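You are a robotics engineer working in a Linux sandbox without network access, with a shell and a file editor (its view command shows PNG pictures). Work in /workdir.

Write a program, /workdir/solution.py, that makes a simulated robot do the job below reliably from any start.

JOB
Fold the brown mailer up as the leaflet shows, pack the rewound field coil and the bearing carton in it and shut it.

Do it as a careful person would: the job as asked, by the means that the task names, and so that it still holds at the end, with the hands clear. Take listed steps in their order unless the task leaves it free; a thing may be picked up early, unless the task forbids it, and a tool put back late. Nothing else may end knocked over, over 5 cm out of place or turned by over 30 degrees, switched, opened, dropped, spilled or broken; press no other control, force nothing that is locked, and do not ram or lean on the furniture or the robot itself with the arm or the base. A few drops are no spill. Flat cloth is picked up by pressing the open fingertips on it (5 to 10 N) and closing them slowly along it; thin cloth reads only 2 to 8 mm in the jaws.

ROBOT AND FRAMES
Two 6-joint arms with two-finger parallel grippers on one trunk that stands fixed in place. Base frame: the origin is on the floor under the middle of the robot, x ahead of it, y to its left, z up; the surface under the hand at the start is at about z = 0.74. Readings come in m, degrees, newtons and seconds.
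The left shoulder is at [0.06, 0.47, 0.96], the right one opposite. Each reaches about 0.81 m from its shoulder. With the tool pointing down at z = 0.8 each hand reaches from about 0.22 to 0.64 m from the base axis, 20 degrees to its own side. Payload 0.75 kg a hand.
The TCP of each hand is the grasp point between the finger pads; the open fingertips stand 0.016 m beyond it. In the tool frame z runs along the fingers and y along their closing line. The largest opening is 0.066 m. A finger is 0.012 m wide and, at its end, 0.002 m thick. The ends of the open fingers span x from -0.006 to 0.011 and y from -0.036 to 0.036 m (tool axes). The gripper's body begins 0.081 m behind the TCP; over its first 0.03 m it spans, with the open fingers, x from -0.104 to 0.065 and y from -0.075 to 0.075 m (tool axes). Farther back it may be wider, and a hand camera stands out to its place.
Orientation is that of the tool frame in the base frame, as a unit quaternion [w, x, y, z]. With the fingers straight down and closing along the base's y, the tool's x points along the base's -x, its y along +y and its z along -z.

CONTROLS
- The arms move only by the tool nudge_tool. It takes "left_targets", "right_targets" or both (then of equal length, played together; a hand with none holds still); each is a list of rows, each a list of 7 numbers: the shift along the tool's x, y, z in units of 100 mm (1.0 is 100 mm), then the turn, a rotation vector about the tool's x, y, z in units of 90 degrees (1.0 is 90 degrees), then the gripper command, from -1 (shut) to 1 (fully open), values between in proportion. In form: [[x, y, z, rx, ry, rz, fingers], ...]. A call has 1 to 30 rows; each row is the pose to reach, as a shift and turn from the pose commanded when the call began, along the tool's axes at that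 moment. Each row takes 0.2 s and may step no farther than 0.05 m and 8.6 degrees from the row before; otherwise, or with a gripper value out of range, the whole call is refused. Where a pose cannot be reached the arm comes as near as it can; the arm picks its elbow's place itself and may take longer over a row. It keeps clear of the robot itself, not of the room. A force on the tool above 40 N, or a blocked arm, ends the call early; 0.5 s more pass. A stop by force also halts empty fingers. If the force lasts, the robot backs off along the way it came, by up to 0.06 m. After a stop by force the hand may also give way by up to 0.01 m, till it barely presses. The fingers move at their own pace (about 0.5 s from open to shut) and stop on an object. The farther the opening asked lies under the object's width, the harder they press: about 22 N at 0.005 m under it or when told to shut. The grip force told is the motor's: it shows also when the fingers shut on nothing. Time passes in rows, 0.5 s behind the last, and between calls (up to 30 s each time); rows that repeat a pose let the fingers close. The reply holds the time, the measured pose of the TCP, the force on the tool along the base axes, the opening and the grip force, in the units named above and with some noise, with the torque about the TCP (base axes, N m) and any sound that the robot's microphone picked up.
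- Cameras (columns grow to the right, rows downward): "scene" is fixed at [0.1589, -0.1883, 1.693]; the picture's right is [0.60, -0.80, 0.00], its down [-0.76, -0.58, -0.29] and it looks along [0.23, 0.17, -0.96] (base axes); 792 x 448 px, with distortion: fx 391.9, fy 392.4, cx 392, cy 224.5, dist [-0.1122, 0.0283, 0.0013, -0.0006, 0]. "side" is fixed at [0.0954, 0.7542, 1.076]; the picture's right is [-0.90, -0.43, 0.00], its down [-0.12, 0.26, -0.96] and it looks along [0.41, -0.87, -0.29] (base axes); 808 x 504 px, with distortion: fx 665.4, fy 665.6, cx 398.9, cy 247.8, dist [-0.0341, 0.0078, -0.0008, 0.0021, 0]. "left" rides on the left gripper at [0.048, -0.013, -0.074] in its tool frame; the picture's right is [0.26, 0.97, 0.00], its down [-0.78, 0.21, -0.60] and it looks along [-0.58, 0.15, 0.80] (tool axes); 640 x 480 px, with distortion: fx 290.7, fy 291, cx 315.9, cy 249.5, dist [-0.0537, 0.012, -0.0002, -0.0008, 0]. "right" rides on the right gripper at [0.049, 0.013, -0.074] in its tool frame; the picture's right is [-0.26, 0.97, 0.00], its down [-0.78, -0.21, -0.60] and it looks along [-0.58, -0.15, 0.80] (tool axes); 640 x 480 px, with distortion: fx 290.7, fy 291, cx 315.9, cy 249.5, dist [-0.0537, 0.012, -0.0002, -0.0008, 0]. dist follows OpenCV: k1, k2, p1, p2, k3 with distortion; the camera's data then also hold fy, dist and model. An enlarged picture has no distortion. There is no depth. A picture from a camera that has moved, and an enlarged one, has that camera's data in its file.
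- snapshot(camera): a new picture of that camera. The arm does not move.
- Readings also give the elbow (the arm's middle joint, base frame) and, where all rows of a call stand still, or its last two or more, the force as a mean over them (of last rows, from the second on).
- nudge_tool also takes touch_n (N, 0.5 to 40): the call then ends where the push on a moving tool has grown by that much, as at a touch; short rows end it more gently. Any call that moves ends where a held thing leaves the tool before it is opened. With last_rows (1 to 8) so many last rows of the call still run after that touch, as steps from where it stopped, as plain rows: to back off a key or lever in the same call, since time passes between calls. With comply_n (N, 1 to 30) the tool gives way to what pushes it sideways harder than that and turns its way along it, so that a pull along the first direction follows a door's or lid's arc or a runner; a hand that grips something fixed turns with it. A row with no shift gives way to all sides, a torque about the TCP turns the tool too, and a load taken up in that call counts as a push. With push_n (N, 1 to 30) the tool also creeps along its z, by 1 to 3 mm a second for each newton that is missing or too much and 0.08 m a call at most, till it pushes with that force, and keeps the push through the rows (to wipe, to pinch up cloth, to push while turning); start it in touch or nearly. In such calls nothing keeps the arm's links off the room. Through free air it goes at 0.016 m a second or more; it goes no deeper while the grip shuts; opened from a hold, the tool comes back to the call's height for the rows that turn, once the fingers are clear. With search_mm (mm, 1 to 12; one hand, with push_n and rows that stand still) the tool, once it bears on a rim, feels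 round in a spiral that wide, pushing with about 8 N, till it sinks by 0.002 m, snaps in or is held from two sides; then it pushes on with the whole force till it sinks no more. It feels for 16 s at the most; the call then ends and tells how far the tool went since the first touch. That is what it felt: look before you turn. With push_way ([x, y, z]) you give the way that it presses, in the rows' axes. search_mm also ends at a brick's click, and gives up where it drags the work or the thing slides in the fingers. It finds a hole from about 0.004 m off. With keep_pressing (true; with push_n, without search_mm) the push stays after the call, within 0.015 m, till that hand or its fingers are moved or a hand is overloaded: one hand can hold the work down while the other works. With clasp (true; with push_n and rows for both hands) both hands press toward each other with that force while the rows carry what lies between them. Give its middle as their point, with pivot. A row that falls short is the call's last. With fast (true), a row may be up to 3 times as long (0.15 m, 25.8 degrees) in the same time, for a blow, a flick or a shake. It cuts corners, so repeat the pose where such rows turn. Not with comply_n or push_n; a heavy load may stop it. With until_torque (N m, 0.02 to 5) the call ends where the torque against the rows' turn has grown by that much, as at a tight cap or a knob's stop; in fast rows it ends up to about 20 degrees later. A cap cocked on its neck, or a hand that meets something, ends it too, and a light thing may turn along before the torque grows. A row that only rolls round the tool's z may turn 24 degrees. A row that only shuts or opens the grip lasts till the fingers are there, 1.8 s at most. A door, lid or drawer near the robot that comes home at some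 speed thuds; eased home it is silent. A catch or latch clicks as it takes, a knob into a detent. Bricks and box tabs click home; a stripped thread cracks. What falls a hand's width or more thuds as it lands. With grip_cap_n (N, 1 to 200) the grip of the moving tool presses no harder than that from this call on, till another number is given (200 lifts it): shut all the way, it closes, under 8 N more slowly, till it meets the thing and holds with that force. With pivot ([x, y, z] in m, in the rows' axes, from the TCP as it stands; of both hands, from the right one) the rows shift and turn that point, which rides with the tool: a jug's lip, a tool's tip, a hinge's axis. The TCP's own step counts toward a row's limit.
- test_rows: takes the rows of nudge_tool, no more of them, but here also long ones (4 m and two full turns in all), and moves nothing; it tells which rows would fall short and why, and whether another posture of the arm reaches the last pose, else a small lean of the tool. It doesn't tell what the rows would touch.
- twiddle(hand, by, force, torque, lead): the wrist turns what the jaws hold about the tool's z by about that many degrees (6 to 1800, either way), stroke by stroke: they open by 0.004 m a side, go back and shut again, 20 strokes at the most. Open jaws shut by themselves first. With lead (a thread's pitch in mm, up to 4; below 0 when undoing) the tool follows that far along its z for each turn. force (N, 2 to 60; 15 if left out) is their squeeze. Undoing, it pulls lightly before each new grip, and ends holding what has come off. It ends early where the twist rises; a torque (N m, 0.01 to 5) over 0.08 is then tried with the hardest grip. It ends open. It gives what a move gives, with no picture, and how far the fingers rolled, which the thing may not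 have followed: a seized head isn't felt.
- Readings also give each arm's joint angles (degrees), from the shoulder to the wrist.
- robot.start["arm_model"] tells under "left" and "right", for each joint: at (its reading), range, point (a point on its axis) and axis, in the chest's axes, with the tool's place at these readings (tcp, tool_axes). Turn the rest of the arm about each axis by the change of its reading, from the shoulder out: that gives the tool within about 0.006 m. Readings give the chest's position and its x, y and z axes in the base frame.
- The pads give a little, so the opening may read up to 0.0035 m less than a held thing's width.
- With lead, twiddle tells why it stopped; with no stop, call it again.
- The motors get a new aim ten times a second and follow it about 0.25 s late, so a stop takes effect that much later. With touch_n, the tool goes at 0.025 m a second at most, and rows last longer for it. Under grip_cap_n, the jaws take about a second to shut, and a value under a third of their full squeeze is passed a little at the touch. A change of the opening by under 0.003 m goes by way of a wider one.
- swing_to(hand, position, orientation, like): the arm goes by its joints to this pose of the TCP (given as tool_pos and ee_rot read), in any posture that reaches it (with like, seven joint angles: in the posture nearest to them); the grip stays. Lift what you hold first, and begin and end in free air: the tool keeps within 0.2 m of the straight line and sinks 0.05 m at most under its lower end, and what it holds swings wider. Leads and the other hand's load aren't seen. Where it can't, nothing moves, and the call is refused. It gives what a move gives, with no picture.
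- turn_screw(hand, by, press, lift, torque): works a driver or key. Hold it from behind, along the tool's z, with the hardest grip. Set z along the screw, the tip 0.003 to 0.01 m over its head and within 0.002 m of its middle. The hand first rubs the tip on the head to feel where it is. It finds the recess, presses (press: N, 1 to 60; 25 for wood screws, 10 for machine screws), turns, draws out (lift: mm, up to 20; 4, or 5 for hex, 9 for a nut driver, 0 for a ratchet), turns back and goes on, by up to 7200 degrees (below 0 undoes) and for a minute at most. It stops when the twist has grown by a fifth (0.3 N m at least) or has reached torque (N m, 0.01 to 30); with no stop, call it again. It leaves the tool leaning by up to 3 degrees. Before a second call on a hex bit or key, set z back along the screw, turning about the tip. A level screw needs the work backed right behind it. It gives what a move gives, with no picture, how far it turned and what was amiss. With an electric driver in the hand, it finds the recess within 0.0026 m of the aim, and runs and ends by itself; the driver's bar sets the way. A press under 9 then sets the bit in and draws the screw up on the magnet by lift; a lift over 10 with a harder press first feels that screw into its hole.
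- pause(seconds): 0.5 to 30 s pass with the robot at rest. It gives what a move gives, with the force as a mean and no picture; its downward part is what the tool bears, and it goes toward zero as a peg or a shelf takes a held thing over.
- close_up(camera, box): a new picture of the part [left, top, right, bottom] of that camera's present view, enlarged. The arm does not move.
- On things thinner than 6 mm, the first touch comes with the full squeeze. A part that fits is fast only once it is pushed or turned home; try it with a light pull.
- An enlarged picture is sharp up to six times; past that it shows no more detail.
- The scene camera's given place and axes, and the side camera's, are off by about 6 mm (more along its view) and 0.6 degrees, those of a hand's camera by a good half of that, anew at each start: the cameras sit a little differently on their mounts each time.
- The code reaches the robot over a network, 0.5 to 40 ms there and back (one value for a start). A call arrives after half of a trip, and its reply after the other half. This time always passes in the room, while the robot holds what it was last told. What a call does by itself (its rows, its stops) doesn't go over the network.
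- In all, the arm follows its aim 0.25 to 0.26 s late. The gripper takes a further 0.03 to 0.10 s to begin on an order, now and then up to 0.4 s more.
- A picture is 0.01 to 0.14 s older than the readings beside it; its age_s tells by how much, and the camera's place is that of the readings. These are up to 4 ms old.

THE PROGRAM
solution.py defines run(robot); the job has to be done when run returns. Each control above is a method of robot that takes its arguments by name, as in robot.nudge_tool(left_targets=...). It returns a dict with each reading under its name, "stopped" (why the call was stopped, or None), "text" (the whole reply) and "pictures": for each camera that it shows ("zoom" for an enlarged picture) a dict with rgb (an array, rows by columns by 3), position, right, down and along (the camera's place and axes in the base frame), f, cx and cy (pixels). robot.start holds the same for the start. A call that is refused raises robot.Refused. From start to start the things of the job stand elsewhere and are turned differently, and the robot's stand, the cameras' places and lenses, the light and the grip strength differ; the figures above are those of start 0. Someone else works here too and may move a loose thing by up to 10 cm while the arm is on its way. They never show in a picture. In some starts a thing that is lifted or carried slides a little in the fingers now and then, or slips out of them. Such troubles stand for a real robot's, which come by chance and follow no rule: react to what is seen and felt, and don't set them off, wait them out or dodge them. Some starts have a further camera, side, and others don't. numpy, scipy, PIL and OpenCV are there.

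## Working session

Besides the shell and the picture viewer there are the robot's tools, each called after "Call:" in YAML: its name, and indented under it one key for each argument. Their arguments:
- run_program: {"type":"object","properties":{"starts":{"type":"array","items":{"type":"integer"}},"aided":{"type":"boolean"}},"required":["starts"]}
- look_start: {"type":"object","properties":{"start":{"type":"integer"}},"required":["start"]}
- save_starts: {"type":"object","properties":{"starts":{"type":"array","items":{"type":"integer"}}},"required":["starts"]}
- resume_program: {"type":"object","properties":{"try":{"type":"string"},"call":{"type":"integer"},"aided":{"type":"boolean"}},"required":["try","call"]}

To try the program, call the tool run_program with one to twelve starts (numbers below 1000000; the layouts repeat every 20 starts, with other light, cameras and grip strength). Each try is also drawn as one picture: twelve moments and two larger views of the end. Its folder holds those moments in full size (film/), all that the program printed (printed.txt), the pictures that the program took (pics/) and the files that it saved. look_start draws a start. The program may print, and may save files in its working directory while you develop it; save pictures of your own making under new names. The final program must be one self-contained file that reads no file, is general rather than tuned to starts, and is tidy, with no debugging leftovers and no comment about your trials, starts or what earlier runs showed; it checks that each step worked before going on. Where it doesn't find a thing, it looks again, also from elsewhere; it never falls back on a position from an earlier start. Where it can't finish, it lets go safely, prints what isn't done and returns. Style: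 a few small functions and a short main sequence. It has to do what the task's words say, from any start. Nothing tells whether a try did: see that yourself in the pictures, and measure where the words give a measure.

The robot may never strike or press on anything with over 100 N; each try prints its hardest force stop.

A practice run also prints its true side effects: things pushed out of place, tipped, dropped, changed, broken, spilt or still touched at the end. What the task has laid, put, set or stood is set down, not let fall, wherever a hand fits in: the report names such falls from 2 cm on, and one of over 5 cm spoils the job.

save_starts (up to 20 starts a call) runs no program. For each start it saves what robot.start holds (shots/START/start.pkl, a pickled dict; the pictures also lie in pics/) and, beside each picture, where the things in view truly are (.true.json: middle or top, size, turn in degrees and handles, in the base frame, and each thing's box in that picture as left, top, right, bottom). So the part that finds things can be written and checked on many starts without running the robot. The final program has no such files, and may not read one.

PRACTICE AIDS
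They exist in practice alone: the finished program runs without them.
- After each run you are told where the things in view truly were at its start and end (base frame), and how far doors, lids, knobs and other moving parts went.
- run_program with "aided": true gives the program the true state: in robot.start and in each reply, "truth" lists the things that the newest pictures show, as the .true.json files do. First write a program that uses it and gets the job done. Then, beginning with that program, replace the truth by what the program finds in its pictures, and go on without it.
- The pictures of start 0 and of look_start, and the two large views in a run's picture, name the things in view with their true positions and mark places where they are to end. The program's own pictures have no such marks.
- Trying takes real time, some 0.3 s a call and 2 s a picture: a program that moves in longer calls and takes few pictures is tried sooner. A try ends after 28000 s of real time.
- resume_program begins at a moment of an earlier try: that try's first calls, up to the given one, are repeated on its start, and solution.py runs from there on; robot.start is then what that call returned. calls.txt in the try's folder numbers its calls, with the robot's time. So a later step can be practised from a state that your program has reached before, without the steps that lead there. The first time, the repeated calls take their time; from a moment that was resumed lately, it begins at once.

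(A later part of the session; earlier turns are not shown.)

```bash
cd /workdir; cat src/b_box.py src/c_see.py
```

```text
# ---------------------------------------------------------------- the mailer

CARD = 3
EAR = [(59.6, 90), (118, 90), (116, 116.7), (101, 142), (63.5, 142), (59.6, 139)]
WING = [(123, 82), (222.5, 82), (203.5, 136), (169, 136), (153, 125), (138, 112), (128.5, 99.5), (124.5, 90)]
TUCK = [(228.6, 77.5), (266, 77.5), (274, 76), (280.4, 71.5), (284.9, 65), (286.5, 57)]
INNER = [(54, 163.1), (51, 224.2), (40, 224.2), (39, 226.5), (19, 226.5), (18, 224.2)]
NOTCH = [(-119.5, 11), (-114, 9.6), (-108.6, 0), (-114, -9.6), (-119.5, -11)]


def band(u0, u1, v0, v1):
    return [(u0, v0), (u1, v0), (u1, v1), (u0, v1)]


def die_cut():
    """Each panel's parent, a point on its crease, the crease's axis and its outline on the flat blank."""
    panels = {"floor": (None, (0, 0), X, band(-56.5, 56.5, -93.3, 93.3)),
              "front": ("floor", (-56.5, 0), Y, band(-119.5, -56.5, -90, 90) + NOTCH),
              "back": ("floor", (56.5, 0), -Y, band(56.5, 119.5, -90, 90)),
              "lid": ("back", (119.5, 0), -Y, band(119.5, 228.6, -82, 82)),
              "tuck": ("lid", (228.6, 0), -Y, [(u, -v) for u, v in TUCK] + TUCK[::-1])}
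    for name, s in ("left ", 1), ("right ", -1):
        for part, parent, v, outline in (
                ("front ear", "front", 90, [(-u, v) for u, v in EAR[::-1]]), ("back ear", "back", 90, EAR),
                ("wing", "lid", 82, WING), ("outer", "floor", 93.3, band(-58, 58, 93.3, 156.3)),
                ("top", name + "outer", 156.3, band(-54, 54, 156.3, 163.1)),
                ("inner", name + "top", 163.1, INNER + [(-u, v) for u, v in INNER[::-1]])):
            panels[name + part] = parent, (0, s * v), s * X, [(a, s * b) for a, b in outline[::s]]
    return panels


PANELS = die_cut()


def unfold(folds, R=np.eye(3), p=np.zeros(3)):
    """For each panel, the turn and shift that carry it from the flat blank to its place."""
    frames = {None: (R, p)}
    for name, (parent, point, axis, _) in PANELS.items():
        R, p = frames[parent]
        folded = R @ about(axis, folds[name])
        frames[name] = folded, p + (R - folded) @ np.r_[point, CARD / 2]
    return frames


class Mailer:
    """Where the mailer lies and how far each crease is folded (degrees)."""

    def __init__(self, origin, heading):
        self.origin, self.heading, self.folds = np.array(origin, float), heading, dict.fromkeys(PANELS, 0.)

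    def frames(self):
        return unfold(self.folds, about(Z, self.heading), self.origin)

    def fold(self, arm, part):
        return self.folds[part if part in PANELS else f"{arm.name} {part}"]

    def local(self, arm, shift):
        """A shift in the base frame, as it is given for the left side."""
        return about(Z, -self.heading) @ shift * [1, arm.side, 1]

    def spot(self, arm, point, folds):
        """Where a point of the flat blank comes under these folds, and which way the card faces there.

        The point lies on the last panel named, and is given for the left side."""
        names = [part if part in PANELS else "left " + part for part in folds]
        present = {name: self.folds[name.replace("left", arm.name)] for name in PANELS}
        R, p = unfold(present | dict(zip(names, folds.values())))[names[-1]]
        return R @ point + p, R[:, 2]

    def tipped(self, pose, point, axis, angle):
        """Where a hand that holds the mailer goes when the mailer is turned about a line."""
        M = about(Z, self.heading)
        centre, R = self.origin + M @ point, about(M @ axis / np.linalg.norm(axis), angle)
        return pose._replace(place=centre + R @ (pose.place - centre), axes=R @ pose.axes)

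    def pose(self, arm, place, roll, lean=0, pitch=0, grip=0, finger=0, force=(0, 0, 0), skew=0, yaw=0):
        """The pose that puts a fingertip at a place given for the left side.

        The hand, pointing down, has its camera at the bearing `roll` from u; then it leans
        toward its own side and pitches toward the robot. finger: 1 or -1 along the left
        tool's y, or 0 for midway between both.
        """
        s, M = arm.side, about(Z, self.heading)
        R = M @ about(Z, s * yaw) @ about(Y, -pitch) @ about(X, -s * lean) @ about(Z, s * roll) @ np.diag([1, -1, -1]) @ about(Y, skew)
        tip, force = R @ (TIP + Y * s * finger * grip / 2), M @ np.multiply(force, [1, s, 1])
        return Pose(self.origin + M @ np.multiply(place, [1, s, 1]) - tip, R, grip, np.r_[force, np.cross(tip, force)])


# ---------------------------------------------------------------- seeing

NAMES = list(PANELS)


def chart():
    """A map of the flat blank that holds each panel's number plus one, 1 mm a pixel."""
    labels = np.zeros((601, 601), "u1")
    for k, (*_, outline) in enumerate(PANELS.values()):
        cv2.fillPoly(labels, [np.int32(16 * (np.array(outline)[:, ::-1] + 300))], k + 1, shift=4)
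    return labels


CHART = chart()


def panel_at(points):
    u, v = np.clip(np.rint(points[..., :2] + 300), 0, 600).astype(int).T
    return CHART[u, v].astype(int) - 1


def rims():
    """Points along all outlines: their panel, place and outward direction, and the crease that they lie on (0: none)."""
    found = []
    for k, (parent, *_, outline) in enumerate(PANELS.values()):
        corners = np.c_[outline, np.full(len(outline), CARD / 2)]
        for a, b in zip(corners, np.roll(corners, -1, 0)):
            length = np.linalg.norm(b - a)
            out = np.cross(b - a, Z) / length
            for along in np.linspace(0, 1, int(length / 4) + 2)[1:-1]:
                point = a + (b - a) * along
                beyond = panel_at(point + 1.2 * out)
                hinged = beyond >= 0 and (NAMES[beyond] == parent or PANELS[NAMES[beyond]][0] == NAMES[k])
                found.append((k, point, out, max(k, beyond) if hinged else 0))
    return map(np.array, zip(*found))


RIM_PANEL, RIM, RIM_OUT, RIM_CREASE = rims()


def unit(vectors):
    return vectors / (np.linalg.norm(vectors, axis=-1, keepdims=True) + 1e-9)


def stacked(box):
    return [np.array(part) for part in zip(*list(box.frames().values())[1:])]


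def carried(frames, panels, points):
    return np.einsum("nij,nj->ni", frames[0][panels], points) + frames[1][panels]


def first_hit(frames, eye, points, own):
    """How far along the way from the eye to each point another panel than its own is met (1: at the point)."""
    nearest = np.full(len(points), np.inf)
    for k, (R, p) in enumerate(zip(*frames)):
        start, way = (eye - p) @ R, (points - eye) @ R
        share = (CARD * (start[2] > CARD / 2) - start[2]) / (way[:, 2] + 1e-9)
        met = (panel_at(start + share[:, None] * way) == k) & (share > 0) & (own != k)
        nearest[met] = np.minimum(nearest, share)[met]
    return nearest


def lens(arm):
    """A hand camera's place and axes in the tool's frame."""
    return np.array([48.5, -12.9 * arm.side, -73.5]), about(Z, 90 - 14.85 * arm.side) @ about(X, -36.6)


class View:
    """A picture, and where its camera was."""

    def __init__(self, picture, arm=None):
        rgb = cv2.GaussianBlur(picture["rgb"].astype("f4"), (0, 0), .6)
        total = rgb.sum(2) + 30
        self.picture, self.light, self.brown = picture, np.log(total), (rgb[..., 0] - rgb[..., 1]) / total
        robot = (total < .5 * np.percentile(total, 75)) & (self.brown < .05)
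        self.clear = 1 - cv2.dilate(cv2.morphologyEx(robot.astype("f4"), cv2.MORPH_OPEN, np.ones((5, 5))), np.ones((7, 7)))
        u, _, v = np.linalg.svd(np.c_[picture["right"], picture["down"], picture["along"]])
        self.arm, self.place, self.axes = arm, 1000 * np.array(picture["position"]), u @ v
        if arm:
            tool = self.axes @ lens(arm)[1].T
            self.q = inverse(arm.side, self.place - tool @ lens(arm)[0], tool, arm.q)
            self.place, self.axes = self.camera()

    def camera(self):
        """Where a hand's camera truly was, as far as the arm's errors are known."""
        (p, R), (place, axes), errors = self.arm.tool(self.q), lens(self.arm), self.arm.errors
        return p + R @ (place + errors[11:14]), R @ turn(errors[14:]) @ axes

    def pixels(self, points):
        c, seen = self.picture, (points - self.place) @ self.axes
        x, y = np.moveaxis(seen[..., :2] / np.maximum(seen[..., 2:], 1), -1, 0)
        k1, k2, p1, p2, k3 = c.get("dist", np.zeros(5))
        r = np.minimum(x * x + y * y, 3)
        gain = 1 + k1 * r + k2 * r ** 2 + k3 * r ** 3
        return np.stack([(x * gain + 2 * p1 * x * y + p2 * (r + 2 * x * x)) * c["f"] + c["cx"],
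                         (y * gain + 2 * p2 * x * y + p1 * (r + 2 * y * y)) * c.get("fy", c["f"]) + c["cy"]], -1)

    def edges(self, box):
        """The rim points in sight: their panels, places on the blank, outward directions in the picture,
        and whether they stand against the background."""
        frames, folds = stacked(box), np.array([box.folds[name] for name in NAMES])
        R, middle = frames[0][RIM_PANEL], carried(frames, RIM_PANEL, RIM)
        ray, out = middle - self.place, np.einsum("nij,nj->ni", R, RIM_OUT)
        across = unit(np.cross(ray, np.cross(R[:, :, 2], out)))
        across *= np.sign((across * out).sum(1))[:, None]
        outermost = CARD / 2 * np.sign((across * R[:, :, 2]).sum(1))[:, None]
        points, far = middle + outermost * R[:, :, 2], np.linalg.norm(ray, axis=1)
        keep = (first_hit(frames, self.place, points, RIM_PANEL) > 1 - 2.5 / far) & ((RIM_CREASE == 0) | (abs(folds[RIM_CREASE]) > 25))
        at = self.pixels(points)
        tangent = unit(self.pixels(points + np.cross(R[:, :, 2], out)) - at)
        normal = tangent[:, ::-1] * [1, -1]
        normal *= np.sign((normal * (self.pixels(points + across) - at)).sum(1))[:, None]
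        free = np.isinf(first_hit(frames, self.place, points + across * far[:, None] / 100, RIM_PANEL))
        return RIM_PANEL[keep], (RIM + outermost * Z)[keep], normal[keep], free[keep]

    def steps(self, at, normal, free, offsets, width):
        """How much the picture looks like the card's edge (0 to 1) at these offsets from each point."""
        inner, outer = (at[:, None] + normal[:, None] * (offsets + side * width)[:, None] for side in (-1, 1))
        browner = (sample(self.brown, inner) - sample(self.brown, outer)) / .03
        lighter = (sample(self.light, inner) - sample(self.light, outer)) / .3
        step = np.where(free[:, None], browner, np.maximum(abs(browner), abs(lighter)) * INSIDE)
        return np.clip(step, 0, 1) ** 2 * sample(self.clear, inner) * sample(self.clear, outer)

    def match(self, box):
        """The share of the box's outline in sight that the picture bears out."""
        panels, points, normal, free = self.edges(box)
        at = self.pixels(carried(stacked(box), panels, points))
        return self.steps(at, normal, free, np.zeros(1), 1.5)[free].sum() / (sample(self.clear, at)[free].sum() + 10)
INSIDE=0


def sample(image, at):
    return map_coordinates(image, [at[..., 1], at[..., 0]], order=1)


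def align(views, box, place, spread, reaches):
    """Fit the card's edges to the pictures, searching ever fewer pixels round them.

    place(x) sets the box or the cameras; spread is the doubt in x beforehand. Returns x and its information."""
    x, prior = np.zeros(len(spread)), np.diag(1 / np.square(spread))
    for reach in reaches:
        place(x)
        seen, offsets = [view.edges(box) for view in views], np.linspace(-2.5, 2.5, 41) * reach

        def pixels(x):
            place(x)
            frames = stacked(box)
            return [view.pixels(carried(frames, panels, points)) for view, (panels, points, *_) in zip(views, seen)]
        at, normals = pixels(x), np.vstack([edges[2] for edges in seen])
        J = np.array([((np.vstack(pixels(x + dx / 100)) - np.vstack(at)) * normals).sum(1) for dx in np.diag(spread)]).T * 100 / spread
        steps = np.vstack([view.steps(p, *edges[2:], offsets, max(reach / 4, 1)) for view, p, edges in zip(views, at, seen)])
        change = np.zeros_like(x)
        for _ in range(8):
            belief = steps * np.exp(-((offsets - (J @ change)[:, None]) / reach) ** 2 / 2)
            weight = belief.sum(1) / (belief.sum(1) + 1) / max(reach / 2, 1) ** 2
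            information = J.T * weight @ J + prior
            change = np.linalg.solve(information, J.T @ (weight * (belief @ offsets) / (belief.sum(1) + 1e-9)) - prior @ x)
        x = x + change
    place(x)
    return x, information


def search(views, box, span, turns):
    """Move the box to where its outline fits best, within a span (mm) and among these turns."""
    shifts = np.mgrid[-span:span + 1:8, -span:span + 1:8, :1].reshape(3, -1).T
    start, scores = box.heading, np.zeros((len(turns), len(shifts)))
    for row, turned in zip(scores, turns):
        box.heading = start + turned
        for view in views:
            panels, points, normal, free = view.edges(box)
            use = np.flatnonzero(free)[::3]
            at = view.pixels(carried(stacked(box), panels[use], points[use]) + shifts[:, None]).reshape(-1, 2)
            steps = view.steps(at, np.tile(normal[use], (len(shifts), 1)), np.ones(len(at), bool), np.zeros(1), 7)
            row += steps.reshape(len(shifts), -1).sum(1)
    turned, shift = np.unravel_index(scores.argmax(), scores.shape)
    box.origin, box.heading = box.origin + shifts[shift], start + turns[turned]


def snapshot(rig, arm):
    return View(rig.robot.snapshot(camera=arm.name)["pictures"][arm.name], arm)


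# Fingertip places and hand angles that show the flat blank from all sides, about the table's middle.
SURVEY = [(350, 250, 145, 90, 0, 0), (330, 120, 160, 180, 10, 0), (410, 120, 120, 30, 10, 30), (430, 140, 170, 0, 0, -20),
          (460, 140, 170, 300, 70, -15), (380, 210, 150, 270, 75, 45), (325, 120, 150, 210, 70, 15), (350, 250, 145, 90, 0, 0)]
ERRORS = np.r_[rad([2] * 6), [4] * 3, rad([.4] * 2), [4] * 3, rad([.4] * 3)]


def from_blank(view, box):
    M = about(Z, -box.heading)
    place, axes = view.camera()
    return M @ (place - box.origin), M @ axes


def sighting(view, box):
    """Where the camera stood in the blank's frame, and the weight of that; None if the blank is not there."""
    blank, (place, axes) = Mailer(np.zeros(3), 0), from_blank(view, box)

    def move(x):
        view.place, view.axes = place + x[:3], turn(x[3:]) @ axes
    _, information = align([view], blank, move, np.r_[[10] * 3, rad([4] * 3)], [20, 20, 14, 10, 7, 5, 3, 2, 1.5, 1.5])
    if view.match(blank) > .45:
        doubt = 2 * np.linalg.inv(information) + np.diag(np.r_[[.2] * 3, rad([.05] * 3)] ** 2)
        return view, np.linalg.cholesky(np.linalg.inv(doubt)).T


def adjust(rig, box, sightings):
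    """Fit the arms' errors and the blank's place to the sightings; returns how far each is then off."""
    def misses(x):
        rig.left.errors, rig.right.errors, box.origin, box.heading = x[:17], x[17:34], np.r_[x[34:36], TABLE], x[36]
        return np.r_[np.ravel([weight @ gap(from_blank(view, box), (view.place, view.axes)) for view, weight in sightings]),
                     x[:34] / np.tile(ERRORS, 2)]
    start = np.r_[rig.left.errors, rig.right.errors, box.origin[:2], box.heading]
    best = least_squares(misses, start, x_scale=np.r_[ERRORS, ERRORS, 30, 30, 3], loss="soft_l1", f_scale=2, ftol=1e-4).x
    return np.linalg.norm(misses(best)[:-34].reshape(-1, 6), axis=1)


def calibrate(rig, box):
    """Find the flat blank, and learn from it how the arms and their cameras differ from their readings."""
    sightings, middle = [], Mailer((0, 20, TABLE), 0)
    for *place, roll, lean, pitch in SURVEY:
        rig.swing({arm: middle.pose(arm, place, roll, lean, pitch, OPEN) for arm in rig.arms}, rig.arms if lean > 35 else ())
        for arm in rig.arms:
            view, guess = snapshot(rig, arm), Mailer(box.origin, box.heading)
            if len(sightings) < 4:
                search([view], guess, *((48, np.arange(-8, 9, 4)) if sightings else (136, np.arange(-60, 61, 4))))
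            found = sighting(view, guess)
            if found:
                sightings.append(found)
                box.origin, box.heading = guess.origin, guess.heading
                off = adjust(rig, box, sightings)
    return len(sightings) > 12 and np.sort(off)[12] < 6
```

```bash
cd /workdir; cat src/d_ops.py
```

```text
# ---------------------------------------------------------------- moves

FRICTION = .45


def home(arm):
    """Beside the mailer, with the hand's camera looking at it."""
    return Pose(np.array([350, 20 + 250 * arm.side, 900.]), about(Z, 90 * arm.side) @ np.diag([1, -1, -1]), OPEN)


def retire(rig, *arms):
    rig.swing({arm: home(arm) for arm in arms})


def back_off(rig, arm, *shifts, grip=None):
    """Stop pressing and go through shifts given for the left side."""
    p, R, g, _ = arm.aim()
    rig.move(arm, *[Pose(p + np.multiply(shift, [1, arm.side, 1]), R, g if grip is None else grip)
                    for shift in ((0, 0, 0), *shifts)], grip_cap_n=200)


def withdraw(rig):
    """Let go, and draw both hands out along their fingers."""
    for arm in rig.arms:
        arm.restart()
        p, R, *_ = arm.aim()
        if np.linalg.norm(p - home(arm).place) > 30:
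            rig.jaws(arm, min(arm.opening + 12, OPEN), grip_cap_n=200)
            out = p - 60 * R[:, 2]
            rig.move(arm, Pose(out, R, arm.grip), Pose(np.r_[out[:2], max(out[2], TABLE + 150)], R, arm.grip))
    retire(rig, *rig.arms)


def moment(length, angle, rest=0):
    """The moment (N mm) with which a crease resists at an angle."""
    return .92 * length * np.clip((angle - rest) / (13 + .75 * max(rest, 0)), 0, 1)


def hold(rig, box, arm, place, roll, lean, pitch=0, force=(0, 0, -14), above=90, grip=0, yaw=0):
    """Press the card on the table with the closed fingertips."""
    def at(height, force=(0, 0, 0)):
        return box.pose(arm, (*place, CARD + 5 * sin(lean) + height), roll, lean, pitch, grip, force=force, yaw=yaw)
    rig.swing({arm: at(above)})
    rig.move(arm, at(7), free=True)
    rig.move(arm, at(2), at(0, (0, 0, -6)), rest=True)
    rig.press(arm, at(0, force).load)


def station(heading):
    """Where the mailer is worked on. Lying aslant, the flat blank has room to be farther from the robot."""
    return np.array([np.interp(heading, [-40, -22, -8, -2], [355, 330, 330, 335]), np.interp(heading, [-40, -22], [58, 42]), TABLE])


def course(box, heading):
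    """Put the mailer, step by step, at the places on its way to the station."""
    start, off = box.heading, box.origin - station(box.heading)
    for t in np.linspace(0, 1, 2 + int(np.linalg.norm(off) / 10 + abs(heading - start) / 3))[1:]:
        box.heading = start + (heading - start) * t
        box.origin = station(box.heading) + off * (1 - t)
        yield


def drag(rig, box, heading):
    """Slide the blank over the table under the fingertips of both hands."""
    heading = np.clip(heading, box.heading - 40, box.heading + 40)
    middle = (box.heading + heading) / 2
    spots = {arm: (np.clip(340 - box.origin[0] + 165 * arm.side * sin(middle), -42, 42), 165) for arm in rig.arms}

    def at(arm, height, press=0):
        place = (*spots[arm], CARD + 1 + height)
        pitch = np.interp(box.pose(arm, place, 0).place[0], [260, 460], [-12, 15])
        return box.pose(arm, place, 180, 15, pitch, force=-press * Z, yaw=-arm.side * box.heading)
    rig.swing({arm: at(arm, 60) for arm in rig.arms})
    rig.play({arm: arm.line([at(arm, 8)], 30) for arm in rig.arms}, free=True)
    rig.play({arm: arm.line([at(arm, 0, 6)], 4) for arm in rig.arms}, rest=True)
    poses = {arm: [at(arm, 0, 6)] for arm in rig.arms}
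    for _ in course(box, heading):
        for arm, path in poses.items():
            pose = at(arm, 0, 6)
            pull = FRICTION * 6 * unit((pose.place - path[-1].place) * [1, 1, 0])
            path.append(pose._replace(load=pose.load + np.r_[pull, np.cross(pose.axes @ TIP, pull)]))
    rig.play({arm: arm.line(path, 30) for arm, path in poses.items()})
    rig.play({arm: arm.line([at(arm, 0), at(arm, 3), at(arm, 60)], 30) for arm in rig.arms})
    retire(rig, *rig.arms)


def start_front(rig, box):
    """Tip up the flat front wall: one finger stands on its crease, the other bears on its notch.

    The outer finger closes while it hovers just over the table, and is then seated on the table
    to get hold of the whole edge.
    """
    arm = rig.left

    def at(tilt, press=0, height=0, grip=0):
        pose = box.pose(arm, (-48, 0, CARD + height), 90, 0, -tilt, grip or arm.opening, 1, -press * Z)
        couple = moment(180, tilt + 3) if tilt > 0 else -press * 30
        return pose._replace(grip=grip, load=pose.load + np.r_[0, 0, 0, about(Z, box.heading) @ Y * couple * (press > 0)])
    rig.swing({arm: at(-2.1, 0, 50, OPEN)})
    rig.reach(arm, at(-2.1, 0, 25, OPEN), at(-2.1, 0, 6, OPEN), step=12, within=1.4)
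    rig.move(arm, at(-2.1, 10, 3, OPEN), at(-2.1, 10, 0, OPEN), rest=True)
    rig.jaws(arm, 0, grip_cap_n=4)
    rig.move(arm, at(-3.6, 20), rest=True)
    rig.move(arm, at(3, 20), grip_cap_n=12)
    if arm.opening > 45:
        rig.move(arm, *[at(tilt, 15) for tilt in np.linspace(9, 38, 6)])
    if arm.opening > 42:
        loose = at(38, 0, 1, min(arm.opening + 7, OPEN))
        rig.move(arm, loose, loose, grip_cap_n=200)
    back_off(rig, arm, (0, 0, 8), (15, 0, 80))
    retire(rig, arm)
    return {"front": 15}


def fold_front(rig, box):
    """Push the front wall up and far over, so that it springs back to upright."""
    left, right, start = rig.left, rig.right, box.folds["front"]
    depth = min(63 * sin(start) - 3.5, 10)

    def at(angle, spring=0, away=(0, 0, 0)):
        along, out = np.array([-cos(angle), 0, sin(angle)]), np.array([-sin(angle), 0, -cos(angle)])
        tip = np.array([-56.5, 30, 1.5]) + 63 * along + 1.5 * out - depth * (Z if angle < 90 else along)
        slope = np.interp(angle, [10, 45, 90, 150], [25, 15, -20, -65])
        force = np.array([cos(slope), 0, sin(slope)]) * spring / np.interp(angle, [90, 100], [63, 63 - depth]) / sin(angle + slope)
        return box.pose(left, tip + away, 90, np.interp(angle, [30, 100], [10, 22]), 3, OPEN, -1, force)
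    hold(rig, box, right, (32, 25), 270, 30, force=(-1, 0, -14), yaw=box.heading)
    rig.swing({left: at(start, 0, (-7, 20, 60))})
    rig.reach(left, at(start, 0, (-7, 0, 15)), at(start, 0, (-7, 0, 0)), step=15, within=1.5)
    for part in np.array_split(np.linspace(start, 147, 28), 7):
        rig.move(left, *[at(a, moment(180, a + 3, start)) for a in part])
    rig.wait(12)
    rig.move(left, *[at(a, moment(180, a, 88)) for a in np.linspace(140, 80, 8)], at(80, 0, (-6, 20, 40)))
    back_off(rig, right, (0, 30, 90))
    retire(rig, left, right)
    return {"front": 87, "left front ear": -14, "right front ear": -14}


def pinch_front(rig, box, arm, v, roll, lean):
    """Take the front wall by its top, coming from the robot's side; returns the hand's pose."""
    place, _ = box.spot(arm, (-106, v, 1.5), {"front": np.clip(box.folds["front"], 80, 100)})

    def at(*away):
        return box.pose(arm, place + away, roll, lean, 4, 50)
    rig.swing({arm: at(-30, 150 - v, 60)})
    rig.reach(arm, at(-30, 0, 30), at(-6, 0, 22), at(0, 0, 0), within=2.5)
    rig.jaws(arm, 0)
    if arm.opening < 1.5:
        raise Trouble("the fingers missed the front wall")
    return at(0, 0, 0)._replace(grip=0)


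def let_go(rig, arm):
    back_off(rig, arm)
    rig.jaws(arm, 40)
    back_off(rig, arm, (0, 0, 22), (-30, 0, 30), (-30, 130, 60))


def slide(rig, box, heading):
    """Take the mailer by its front wall, and bring it to the station."""
    arm = rig.left
    held = pinch_front(rig, box, arm, 18, 270, 12)
    start, turned, poses = box.origin, box.heading, []
    for _ in course(box, heading):
        R = about(Z, box.heading - turned)
        poses.append(Pose(box.origin + R @ (held.place - start) + Z, R @ held.axes, 0))
    rig.move(arm, *poses)
    let_go(rig, arm)
    retire(rig, arm)


def behind_lid(box, arm, angle, radius, lean, skew, grip, spring=0, away=(0, 0, 0)):
    """The hand lies across the lid's edge, with one fingertip on its outer face."""
    along, out = np.array([cos(angle), 0, sin(angle)]), np.array([sin(angle), 0, -cos(angle)])
    return box.pose(arm, [56.5, 70, 0] + radius * along + away, 180, lean, angle + 3, grip, 1, -out * spring / radius, skew)


def start_back(rig, box):
    """Get a finger under the lid, and push the back wall upright."""
    left, right = rig.left, rig.right

    def at(angle, rest=None, away=(0, 0, 0)):
        lean, skew, grip = (np.interp(angle, [5, 25, 45, 65], row) for row in ([60, 78, 88, 92], [0, 5, 10, 10], [OPEN, OPEN, 46, 46]))
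        return behind_lid(box, right, angle, 90, lean, skew, grip, 0 if rest is None else moment(180, angle, rest), away)
    rig.swing({right: at(5, away=(0, 100, 80))}, [right])
    rig.move(right, at(5, away=(0, 80, 20)), free=True)
    held = pinch_front(rig, box, left, -50, 90, 12)
    rig.move(left, *[box.tipped(held, (51, 224, 0), (-232, 164, 0), a) for a in (6, 13)])
    rig.move(right, at(5, away=(0, 45, 8)), at(5), step=20)
    rig.move(left, *[box.tipped(held, (51, 224, 0), (-232, 164, 0), a) for a in (6, 2)])
    let_go(rig, left)
    hold(rig, box, left, (-18, -30), 0, 15, 12, above=95)
    rig.move(right, *[at(a, 0) for a in np.linspace(10, 104, 20)])
    rig.wait(5)
    rig.move(right, *[at(a, 55) for a in np.linspace(96, 50, 7)], at(50, away=(0, 100, 10)))
    back_off(rig, left, (0, 10, 20), (-10, 110, 100))
    retire(rig, left, right)
    return {"back": 57}


def fold_back(rig, box):
    """Push the back wall far over, holding the mailer by its left side, clear of the lid's way."""
    left, right, start = rig.left, rig.right, box.folds["back"]

    def at(angle, rest=None, away=(0, 0, 0)):
        lean, skew = np.interp(angle, [55, 90, 148], [98, 104, 130]), np.interp(angle, [90, 135], [20, 0])
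        return behind_lid(box, right, angle, np.interp(angle, [65, 130], [86, 68]), lean, skew, 46, 0 if rest is None else moment(180, angle, rest), away)
    hold(rig, box, left, (0, 180), 270, 20, grip=OPEN)
    rig.swing({right: at(start - 12, away=(0, 110, 50))}, [right])
    rig.move(right, at(start - 12, away=(0, 80, 10)), at(start - 10), free=True)
    for part in np.array_split(np.linspace(start, 148, 20), 4):
        rig.move(right, *[at(a, start) for a in part])
    rig.wait(12)
    rig.move(right, *[at(a, 88) for a in np.linspace(144, 78, 10)], at(78, away=(0, 100, 15)))
    back_off(rig, left, (0, 0, 90))
    retire(rig, left, right)
    return {"back": 85, "left back ear": -6, "right back ear": -6}


def fold_ears(rig, box, arm, holder):
    """Sweep one side's ears far inward, so that they spring back in line with the floor's edge."""
    hold(rig, box, holder, (-15, 25), 0, 15, 12, above=95)
    for wall, way in ("back", 1), ("front", -1):
        start = box.fold(arm, wall + " ear")

        def at(angle, rest=None, away=(0, 0, 0), height=40):
            place, inward = box.spot(arm, (way * (56.5 + height), 131, -3), {wall: 88, wall + " ear": angle})
            force, swung = 0 if rest is None else moment(50, angle, rest) / 41, way * np.interp(angle, [0, 120], [0, 1])
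            return box.pose(arm, place + away, 90 + 10 * swung, 45 + 5 * (abs(swung) + swung), force=force * inward, yaw=22 * swung)
        if start < 78:
            rig.swing({arm: at(start - 25, away=(0, 45, 80))}, [arm])
            rig.move(arm, at(start - 25, away=(0, 40, 30)), at(start - 25, away=(0, 20, 5)), at(start - 20), free=True)
            for part in np.array_split(np.linspace(start, 148, 20), 3):
                rig.move(arm, *[at(a, start, height=min(40, 52 - a / 6)) for a in part])
            rig.wait(10)
            rig.move(arm, *[at(a, 88, height=17 + a / 15) for a in np.linspace(140, 72, 7)], at(72, away=(0, 55, 25)))
    back_off(rig, holder, (0, 10, 20), (-10, 110, 100))
    retire(rig, arm, holder)
    return {arm.name + " front ear": 89, arm.name + " back ear": 89, "front": 79, "back": 77}


def square_back(rig, box):
    """Push the back wall upright again, till its ears stand on the floor."""
    left, right, start = rig.left, rig.right, box.folds["back"]

    def at(angle, spring=0, away=(0, 0, 0)):
        return behind_lid(box, right, angle, 90, 88, 10, 46, spring, away)
    hold(rig, box, left, (-18, -30), 0, 15, 12, above=95)
    rig.swing({right: at(start - 10, away=(0, 110, 50))}, [right])
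    rig.move(right, at(start - 10, away=(0, 80, 10)), at(start - 10), free=True)
    rig.move(right, at(85, 40), at(100, 80))
    rig.wait(3)
    rig.move(right, at(78), at(78, away=(0, 100, 15)))
    back_off(rig, left, (0, 10, 20), (-10, 110, 100))
    retire(rig, left, right)
    return {"back": 86}


def on_inner_wall(box, arm, outer, bend, off=0):
    """A spot on the inner wall's outer face, and the force that holds the creases there."""
    place, inward = box.spot(arm, (-12, 208, -off), {"outer": outer, "top": bend, "inner": bend})
    return place, inward * moment(108, bend) / 47


def bear_down(rig, arm, held):
    rig.move(arm, held, rest=True)
    rig.press(arm, np.r_[-12 * Z, 0, 0, 0])


def start_side(rig, box, arm, holder):
    """Tip the mailer, get a finger under one side, and curl that side up."""
    def at(outer, push=1, away=(0, 0, 0)):
        place, force = on_inner_wall(box, arm, outer, np.interp(outer, [0, 45, 75, 90], [0, 12, 30, 42]))
        place = place + np.interp(outer, [24, 40], [1, 0]) * np.array([0, -4, -8]) + away
        return box.pose(arm, place, 0, np.interp(outer, [30, 80], [55, 42]), 3, np.interp(outer, [45, 85], [OPEN, 45]), -1, push * force)
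    held = pinch_front(rig, box, holder, 50, 270, 25)
    rig.swing({arm: at(24, 0, (0, 75, 50))}, [arm])
    rig.move(arm, at(24, 0, (0, 75, 5)), free=True)
    tilted = box.tipped(held, (51, -224 * arm.side, 0), (arm.side, .6, 0), 12.5)
    rig.move(holder, tilted)
    rig.move(arm, at(24, 0), step=20)
    bear_down(rig, holder, held)
    for part in np.array_split(np.linspace(26, 96, 18), 3):
        rig.move(arm, *[at(a) for a in part])
    rig.move(arm, *[at(a, 0) for a in np.linspace(84, 42, 7)], at(42, 0, (0, 45, 20)), at(42, 0, (0, 60, 70)))
    let_go(rig, holder)
    retire(rig, arm, holder)
    return {arm.name + " outer": 46, arm.name + " top": 35, arm.name + " inner": 7}


def fold_side(rig, box, arm, holder):
    """Roll the inner wall over the ears, and squeeze it against the outer wall till its tabs are home.

    The inner finger starts by the crease and slides toward the edge, which draws the outer wall
    upright; the outer finger then backs that wall."""
    def at(v, z, lean, grip, force=(0, 0)):
        return box.pose(arm, (-12, v, z), 0, lean, 8, grip, 1, (0, *force))

    def rolling(angle):
        radius = np.interp(angle, [0, 70], [24, 46])
        v, z = 85.5 - radius * cos(angle), 67 - radius * sin(angle)
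        grip = 95 - v + np.interp(angle, [0, 15, 70, 90], [4, 2, 1, -2])
        return at(v, z, np.interp(angle, [0, 45], [8, 0]), grip, (0, -2 * cos(angle)))

    def astride(lean, grip, v=90):
        return box.pose(arm, (-12, v, 12), 0, lean, 8, grip)
    bear_down(rig, holder, pinch_front(rig, box, holder, 50, 270, 25))
    rig.swing({arm: at(185, 135, 10, OPEN)})
    rig.move(arm, at(180, 68, 10, OPEN), free=True)
    rig.move(arm, at(140, 72, 10, OPEN, (-1, 0)), at(110, 80, 10, OPEN, (-1.5, 0)), at(75, 81, 10, OPEN, (-2, -1)),
             at(66, 74, 9, 50, (-2, -2)), step=12)
    for part in np.array_split(np.linspace(5, 78, 10), 3):
        rig.move(arm, *map(rolling, part))
    rig.move(arm, astride(-5, 28, 83))
    for _ in range(3):
        rig.move(arm, astride(-3, 20, 85), astride(0, 10, 88), astride(4, 0), astride(6, 0))
        rig.jaws(arm, 0)
        if arm.opening < 13:
            break
    for lean in 0, -5, -9, 0:
        rig.move(arm, astride(lean, 0))
    back_off(rig, arm, grip=30)
    rig.jaws(arm, 30)
    back_off(rig, arm, (0, 0, 80))
    rig.move(arm, at(88, 76, 0, 0), free=True)
    for z, press in (67, 5), (66, 12), (65, 17):
        rig.move(arm, at(88, z, 0, 0, (0, -press)))
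    back_off(rig, arm, (0, 0, 40))
    let_go(rig, holder)
    retire(rig, arm, holder)
    return {f"{arm.name} {part}": 90 for part in ("outer", "top", "inner", "front ear", "back ear")}
```

```bash
cd /workdir; cat src/e_close.py src/x_main.py src/y_dev.py src/z_steps.py
```

```text
def grasps(arm, place, yaw, sides):
    """Poses that take a thing across its width, those first that keep the hand's body over the table's middle."""
    found = []
    for bearing in yaw + np.arange(0, 360, 360 / sides):
        R = about(Z, bearing) @ about(Y, -12) @ np.diag([1, -1, -1])
        pose = Pose(place + 5 * Z - R @ TIP, R, OPEN)
        body = pose.place + np.array([(-104, 0, -130), (65, 0, -60), (0, 76, -80), (0, -76, -80)]) @ R.T
        q = inverse(arm.side, *pose[:2], np.eye(6)[4] * 999)
        if abs(q[5]) < rad(165):
            found.append((max(abs(body[:, 0] - 420).max(), 150), bearing, pose))
    return [pose for *_, pose in sorted(found)]


def raised(pose, height):
    return pose._replace(place=pose.place + height * Z)


def pack(rig, box, thing):
    """Carry a thing from the table into the mailer."""
    arm, v = rig.right, thing.berth
    there = grasps(arm, thing.place, thing.yaw, thing.sides)[0]
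    rig.swing({arm: raised(there, 110)})
    spot(rig, box, thing, arm)
    there = grasps(arm, thing.place, thing.yaw, thing.sides)[0]
    rig.swing({arm: raised(there, 80)})
    rig.reach(arm, raised(there, 50), raised(there, 22), within=1.5)
    rig.move(arm, there, step=12)
    rig.jaws(arm, 0)
    rig.move(arm, raised(there, 100)._replace(grip=0), step=25)

    def at(height, aside=0, grip=0):
        return box.pose(arm, (8, v + aside, CARD + 5 + height), 0, 0, 12, grip)
    rig.swing({arm: at(100, 190 - v)})
    rig.reach(arm, at(90), within=1.5)
    rig.move(arm, at(10), at(-1), step=15)
    loose = arm.opening + 8
    rig.jaws(arm, loose)
    rig.move(arm, at(30, grip=loose), at(110, grip=loose), at(130, 120, loose), step=30)
    retire(rig, arm)


def hold_front(rig, box, arm):
    """Pin the mailer down by its front wall, with the hand's body clear of the tuck and the wing."""
    v, lean = (18, 12) if box.fold(arm, "wing") > 30 else (56, 25)
    bear_down(rig, arm, pinch_front(rig, box, arm, v, 270, lean))


def crease_tuck(rig, box, arm, holder):
    """Take the tuck by its edge and bend it, only so far that it will still press on the front wall."""
    def at(tuck, grip=0, away=(0, 0, 0)):
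        place, _ = box.spot(arm, (260, 66, 1.5), {"tuck": tuck})
        return box.pose(arm, place + away, 180, 90, box.folds["back"] + box.folds["lid"] + tuck, grip, skew=20)
    start = box.folds["tuck"]
    hold_front(rig, box, holder)
    rig.swing({arm: at(start, 50, (0, 110, 0))}, [arm])
    rig.reach(arm, at(start, 50, (0, 40, 0)), at(start, 50), within=2.5)
    rig.jaws(arm, 0)
    rig.move(arm, *map(at, np.linspace(start, 118, 9)), *map(at, np.linspace(104, 60, 4)))
    rig.jaws(arm, 40)
    rig.move(arm, at(60, 40, (0, 110, 0)))
    let_go(rig, holder)
    retire(rig, arm, holder)
    return {"tuck": 57}


def fold_wing(rig, box, arm, holder):
    """Sweep a wing round with one finger and squeeze it on the lid, so that it springs back to square."""
    start = box.fold(arm, "wing")

    def at(wing, push=1, away=(0, 0, 0), slack=0):
        yielded = np.interp(wing - start, [0, 15, 45, 100], [0, 1, 1, .2])
        folds = {"back": box.folds["back"] + 3 * yielded, "lid": box.folds["lid"] + 9 * yielded}
        edge, inward = box.spot(arm, (181, 136, 0), folds | {"wing": wing})
        _, face = box.spot(arm, (181, 136, 0), folds | {"wing": max(wing, 45)})
        grip = min(80 * cos(wing / 2) + np.interp(wing, [90, 115], [14, 5]) + slack, OPEN)
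        force = push * inward * moment(100, wing, start) / 40 * np.interp(wing, [95, 115], [1, 0])
        return box.pose(arm, edge - 14 * np.cross(face, Z) - slack * X / 2 + away, 90, 75, sum(folds.values()) - 90, grip, -1,
                        force, yaw=np.interp(wing, [40, 105, 180], [20, -35, 0]))
    hold_front(rig, box, holder)
    rig.swing({arm: at(start, 0, (20, 70, 20), 10)}, [arm])
    rig.move(arm, at(start, 0, (18, 30, 0), 10), at(start, 0, (12, 0, 0), 10), free=True)
    for part in np.array_split(np.linspace(start, 170, 20), 7):
        rig.move(arm, *map(at, part))
    rig.move(arm, *[at(170, 0, slack=-12)] * 2)
    if arm is rig.right:  # folded farther, this wing leaves room for a finger behind the tuck
        rig.wait(15)
    rig.move(arm, *[at(a, 0, slack=10) for a in np.linspace(160, 90, 7)], at(90, 0, (0, 70, 20), 10))
    let_go(rig, holder)
    retire(rig, arm, holder)
    return {arm.name + " wing": 97}


def shut_lid(rig, box):
    """One hand takes the tuck by its edge and leads it in behind the front wall; the other presses the lid home."""
    left, right, (back, lid0, tuck0) = rig.left, rig.right, (box.folds[part] for part in ("back", "lid", "tuck"))

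    def folds(lid):
        return {"back": min(back + (lid - lid0) / 2, 90), "lid": lid}

    def on_tuck(lid, tuck, grip=0, aside=0, force=(0, 0, 0)):
        place, _ = box.spot(right, (269, 67 + aside, 1.5), folds(lid) | {"tuck": tuck})
        return box.pose(right, place, 180, 90, sum(folds(lid).values()) + tuck, grip, force=force, skew=-22)

    def on_lid(lid, press=2, away=(0, 0, 0)):
        place, inward = box.spot(left, (178, 0, 0), folds(lid))
        return box.pose(left, place + away, 90, 12, force=press * (inward - Z) / 2)

    def both(*stages):
        rig.steer({right: [on_tuck(lid, tuck, force=np.array([1.8, 0, .8]) * (tuck - 65) / 50) for lid, tuck in stages],
                   left: [on_lid(lid + (tuck - 65) / 20, 1 + (tuck - 65) / 16) for lid, tuck in stages]}, step=20)
    rig.swing({right: on_tuck(lid0, tuck0, 36, 120)}, [right])
    rig.reach(right, on_tuck(lid0, tuck0, 36, 45), on_tuck(lid0, tuck0, 36), within=2)
    rig.jaws(right, 0)
    rig.move(right, *[on_tuck(lid, tuck0, force=(-.5, 0, -2.5)) for lid in (lid0 + 6, 15, 25)], step=8)
    rig.steer({right: [on_tuck(lid, tuck0 + 8, force=(0, 0, -1.5)) for lid in (34, 42, 50)]})
    box.origin[:2] += (right.actual().place - right.aim().place)[:2]
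    rig.swing({left: on_lid(50, 0, (10, 80, 70))})
    rig.reach(left, on_lid(50, 0, (8, 0, 35)), on_lid(50, 0, (4, 0, 7)), within=2)
    rig.move(left, on_lid(50), step=4)
    both(*[(50, tuck) for tuck in (73, 80, 87, 94)])
    both((50, 100), (51, 106), (52, 112))
    both((56, 112), (60, 112), (63, 110))
    rig.move(right, on_tuck(63, 102))
    rig.jaws(right, 8)
    rig.steer({left: [on_lid(66)]})
    rig.move(right, on_tuck(63, 102, 8, 30), raised(on_tuck(63, 102, 8, 120), 40))
    rig.steer({left: [on_lid(75, 3), on_lid(83, 3)]}, step=4)
    rig.move(left, on_lid(92, 8), step=4)
    rig.wait(15)
    back_off(rig, left, (0, 0, 8))
    back_off(rig, left, (0, 0, 80))
    retire(rig, left, right)
    return {"lid": 91, "tuck": 88, "back": 90, "left wing": 90, "right wing": 90}


# ---------------------------------------------------------------- the job

class Thing:
    def __init__(self, name, sides, berth):
        self.name, self.sides, self.berth, self.place, self.yaw = name, sides, berth, None, 0


def raise_front(rig, box):
    return (fold_front if box.folds["front"] > 6 else start_front)(rig, box)


def raise_back(rig, box):
    return (fold_back if box.folds["back"] > 40 else start_back)(rig, box)


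def close_side(rig, box, arm, holder):
    return (fold_side if box.fold(arm, "outer") > 25 else start_side)(rig, box, arm, holder)


def steps(rig, box):
    """The leaflet's steps: what is to be done, the test that it is, and the move with its arguments."""
    def past(angle, *parts):
        return lambda: all(box.folds[part] > angle for part in parts)

    def packed(thing):
        return lambda: (abs(box.local(rig.left, thing.place - box.origin)[:2]) < [45, 70]).all()
    sides = rig.arms, rig.arms[::-1]
    return [("fold the front wall up", past(70, "front"), raise_front),
            ("fold the back wall up", past(74, "back"), raise_back),
            *[(f"fold the {arm.name} ears in", past(78, arm.name + " front ear", arm.name + " back ear"), fold_ears, arm, holder)
              for arm, holder in sides],
            ("square the back wall", past(82, "back"), square_back),
            *[(f"roll the {arm.name} wall in", past(80, arm.name + " outer", arm.name + " inner"), close_side, arm, holder)
              for arm, holder in sides],
            *[(f"pack the {thing.name}", packed(thing), pack, thing) for thing in box.things],
            ("fold the tuck", past(45, "tuck"), crease_tuck, rig.right, rig.left),
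            *[(f"fold the {arm.name} wing", past(82, arm.name + " wing"), fold_wing, arm, holder) for arm, holder in sides],
            ("shut the lid", past(85, "lid"), shut_lid)]


def attempt(rig, box, move, *arguments):
    """Make a move and look at what came of it."""
    expected = None
    try:
        expected = move(rig, box, *arguments)
    except Trouble as trouble:
        print(f"{move.__name__}: {trouble}")
        withdraw(rig)
    look(rig, box, expected or {})


def settle(rig, box):
    """Bring the mailer to where both hands can reach all of it."""
    flat = box.folds["front"] < 60
    heading = -40 if flat else -2
    for _ in range(5):
        if np.linalg.norm(box.origin - station(heading)) < 15 and abs(box.heading - heading) < 5.5 or box.folds["lid"] > 20:
            return
        attempt(rig, box, drag if flat else slide, heading)


def see_to(rig, box, name, done, move, *arguments):
    for _ in range(5):
        if done():
            return
        settle(rig, box)
        attempt(rig, box, move, *arguments)
    if not done():
        raise Trouble(f"could not {name}")


import pickle, base64, zlib, traceback
LONG={'front':'front wall','back':'back wall','lid':'lid','tuck':'tuck flap','wing':'lid wing','outer':'outer wall','top':'wall top','inner':'inner wall'}
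def longname(n):
    if n=='floor': return 'brown mailer'
    w=n.split(' ',1); return 'brown mailer '+(LONG[n] if len(w)==1 else w[0]+' '+LONG.get(w[1],w[1]))
SHORT={n:''.join(w[0] for w in n.split()) if ' ' in n else n[0].upper() for n in PANELS}
class Spy:
    def __init__(s,robot,n=0): s.r=robot; s.n=n; s.start=robot.start; s.Refused=robot.Refused; s.truth={}; s.now={}; s.log=[]; s.note(robot.start); s.rig=None; s.box=None
    def note(s,r):
        s.t=r.get('t',s.__dict__.get('t',0))
        if r.get('truth'): s.now={t['name']:t for t in r['truth']}; s.truth.update(s.now); s.__dict__.setdefault('when',{}).update(dict.fromkeys(s.now,s.n))
    def __getattr__(s,k):
        def call(**kw):
            r=getattr(s.r,k)(**kw); s.n+=1; s.note(r)
            s.log.append((s.n,k,kw,{a:b for a,b in r.items() if a!='pictures'}))
            if r.get('heard'): print('SOUND',s.n,r['heard'])
            if r.get('stopped') or any('reach' in a for a in r): print('STOP',s.n,r.get('stopped'),[a for a in r if 'reach' in a])
            if k in('nudge_tool','pause'):
                out=''
                for arm in (s.rig.left,s.rig.right):
                    if arm.name+'_targets' in kw:
                        arm.read(r); p,R=arm.actual()[:2]; M=about(Z,s.box.heading); tip=M.T@(p+R@TIP-s.box.origin); e=M.T@(p-arm.aim()[0])
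                        out+=f" {arm.name[0].upper()}{len(kw[arm.name+'_targets'])} tip({tip[0]:.0f},{tip[1]:.0f},{tip[2]:.1f}) e({e[0]:.1f},{e[1]:.1f},{e[2]:.1f}) op{arm.opening:.1f}"
                say(f"{s.n} t{s.t:.0f}{out} | {s.diff()}"+(' !'+str(r['stopped']) if r.get('stopped') else '')+(' '+r['heard'] if r.get('heard') else ''))
            return r
        return call
    def items(s):
        d={SHORT[n]:round(s.now[longname(n)]['now']) for n in PANELS if n!='floor' and longname(n) in s.now}
        m=s.now.get('brown mailer')
        if m: d['at']=f"({m['centre'][0]*1000:.0f},{m['centre'][1]*1000:.0f},{m['centre'][2]*1000-741:.0f},h{(m['yaw']+270)%360-180:.0f},t{m['tilt']:.0f})"
        return d
    def state(s): return ' '.join(f'{k}={v}' for k,v in s.items().items() if v!=0)
    def diff(s):
        d=s.items(); old=s.__dict__.setdefault('old',{}); out=' '.join(f'{k}={v}' for k,v in d.items() if old.get(k,0)!=v); old.update(d); return out
LINES=[]
def say(t):
    LINES.append(t)
    if VERBOSE: print(t)
def real(rig): return not hasattr(type(rig.robot.r),'shot')
def gauge(spy,p): return about(Z,spy.gauge[2])@p+np.r_[spy.gauge[:2],0]
def true_box(spy,seen,old):
    box=Mailer(old.origin,old.heading); box.folds=dict(old.folds)
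    for n in PANELS:
        if n!='floor' and longname(n) in seen: box.folds[n]=float(spy.truth[longname(n)]['now'])
    m=spy.truth['brown mailer']; free=[n for n in ('front','back','left outer','right outer') if longname(n) not in seen and any(PANELS[c][0]==n and longname(c) in seen for c in PANELS)]
    x0=np.r_[np.array(m['centre'][:2])*1000,(m['yaw']+270)%360-180,[box.folds[n] for n in free]]
    mid={n:np.r_[(np.min(P[3],0)+np.max(P[3],0))/2,1.5] for n,P in PANELS.items()}
    def res(x):
        box.origin,box.heading=np.r_[x[:2],740],x[2]; box.folds.update(zip(free,x[3:])); F=box.frames()
        return np.concatenate([(F[n][0]@mid[n]+F[n][1]-1000*np.array(seen[longname(n)]['centre']))*(1 if n.split()[-1] in('floor','front','back','outer','top','inner') else .4) for n in PANELS if longname(n) in seen]+[(x-x0)*([.3,.3,1]+[.01]*len(free))])
    res(least_squares(res,x0,loss='soft_l1').x)
    for n in free: box.folds[n]=(box.folds[n]+180)%360-180
    box.origin,box.heading=gauge(spy,box.origin),box.heading+spy.gauge[2]
    return box
def record(rig,box,kind,arms,expected={}):
    spy=rig.robot; seen={} if real(rig) else dict(spy.now); calls={}
    if real(rig):
        for a in arms: spy.snapshot(camera=a.name); seen.update(spy.now); calls[a.name]=spy.n
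        spy.snapshot(camera='scene'); seen.update(spy.now)
    spy.now=seen; guess=Mailer(box.origin,box.heading); guess.folds=box.folds|expected; true=true_box(spy,seen,guess)
    things={t.name:(gauge(spy,np.array(spy.truth[t.name]['centre'])*1000),spy.truth[t.name]['yaw']+spy.gauge[2]) for t in box.things if t.name in spy.truth}
    spy.looks.append(dict(kind=kind,step=spy.step,calls=calls,arms={a.name:(a.errors.copy(),a.q.copy()) for a in rig.arms},before=(box.origin.copy(),box.heading,dict(box.folds)),true=(true.origin,true.heading,dict(true.folds)),seen=list(seen),expected=expected,things=things))
    for t in box.things:
        if t.name in things: t.place,t.yaw=np.r_[things[t.name][0][:2],740],things[t.name][1]
    return true
def true_look(rig,box,expected={}):
    true=record(rig,box,'look',rig.arms,expected); box.origin,box.heading,box.folds=true.origin,true.heading,true.folds
    say(f"-- look {rig.robot.n} {rig.robot.step} ({box.origin[0]:.0f},{box.origin[1]:.0f},{box.heading:.0f}) "+' '.join(f'{SHORT[n]}={v:.0f}' for n,v in box.folds.items() if abs(v)>.6))
def true_spot(rig,box,thing,arm): record(rig,box,'spot',[arm])
def dump(rig,box,name):
    spy=rig.robot; b=dict(box.__dict__); b['things']=[t.__dict__ for t in box.things]
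    return pickle.dumps(dict(n=spy.n,box=b,left=rig.left.__dict__,right=rig.right.__dict__,truth=spy.truth,now=spy.now,gauge=spy.gauge))
def revive(robot,blob):
    spy=Spy(robot); rig=Rig(spy); box=Mailer((340,40,740),0); spy.rig,spy.box,spy.gauge,spy.looks,spy.step=rig,box,np.zeros(3),[],''
    box.things=[Thing('rewound field coil',2,-28),Thing('bearing carton',4,28)]
    if blob:
        st=pickle.loads(blob); spy.n=st['n']; spy.truth=st['truth']; spy.now=st['now']; spy.gauge=st['gauge']; rig.left.__dict__.update(st['left']); rig.right.__dict__.update(st['right'])
        for t,d in zip(box.things,st['box'].pop('things')): t.__dict__.update(d)
        box.__dict__.update(st['box'])
    return rig,box
VERBOSE=1; OPT={}

look,spot=true_look,true_spot
def warm(rig,box):
    if real(rig):
        ok=calibrate(rig,box); spy=rig.robot; true=true_box(spy,dict(spy.now),box); spy.gauge[2]=box.heading-true.heading; spy.gauge[:2]=(box.origin-about(Z,spy.gauge[2])@true.origin)[:2]
        print('cal',ok,np.round(box.origin-true.origin,1)[:2],round(spy.gauge[2],2))
    elif OPT.get('survey'):
        for *place,roll,lean,pitch in SURVEY: rig.swing({arm:Mailer((0,20,TABLE),0).pose(arm,place,roll,lean,pitch,OPEN) for arm in rig.arms},rig.arms if lean>35 else ())
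    else:
        retire(rig,*rig.arms)
        for d in ([60,-60,-50],[-30,-30,30],[0,0,0]): rig.swing({a:home(a)._replace(place=home(a).place+np.multiply(d,[1,a.side,1])) for a in rig.arms})
    retire(rig,*rig.arms); look(rig,box)
NAMES_='warm front back earsL earsR square sideL sideR coil carton crease wingL wingR lid'.split()
def nth(k):
    def go(rig,box):
        rig.robot.step=NAMES_[k]
        if k==0: warm(rig,box)
        else: see_to(rig,box,*steps(rig,box)[k-1])
    return go
STEPS=[(n,nth(k)) for k,n in enumerate(NAMES_)]
```

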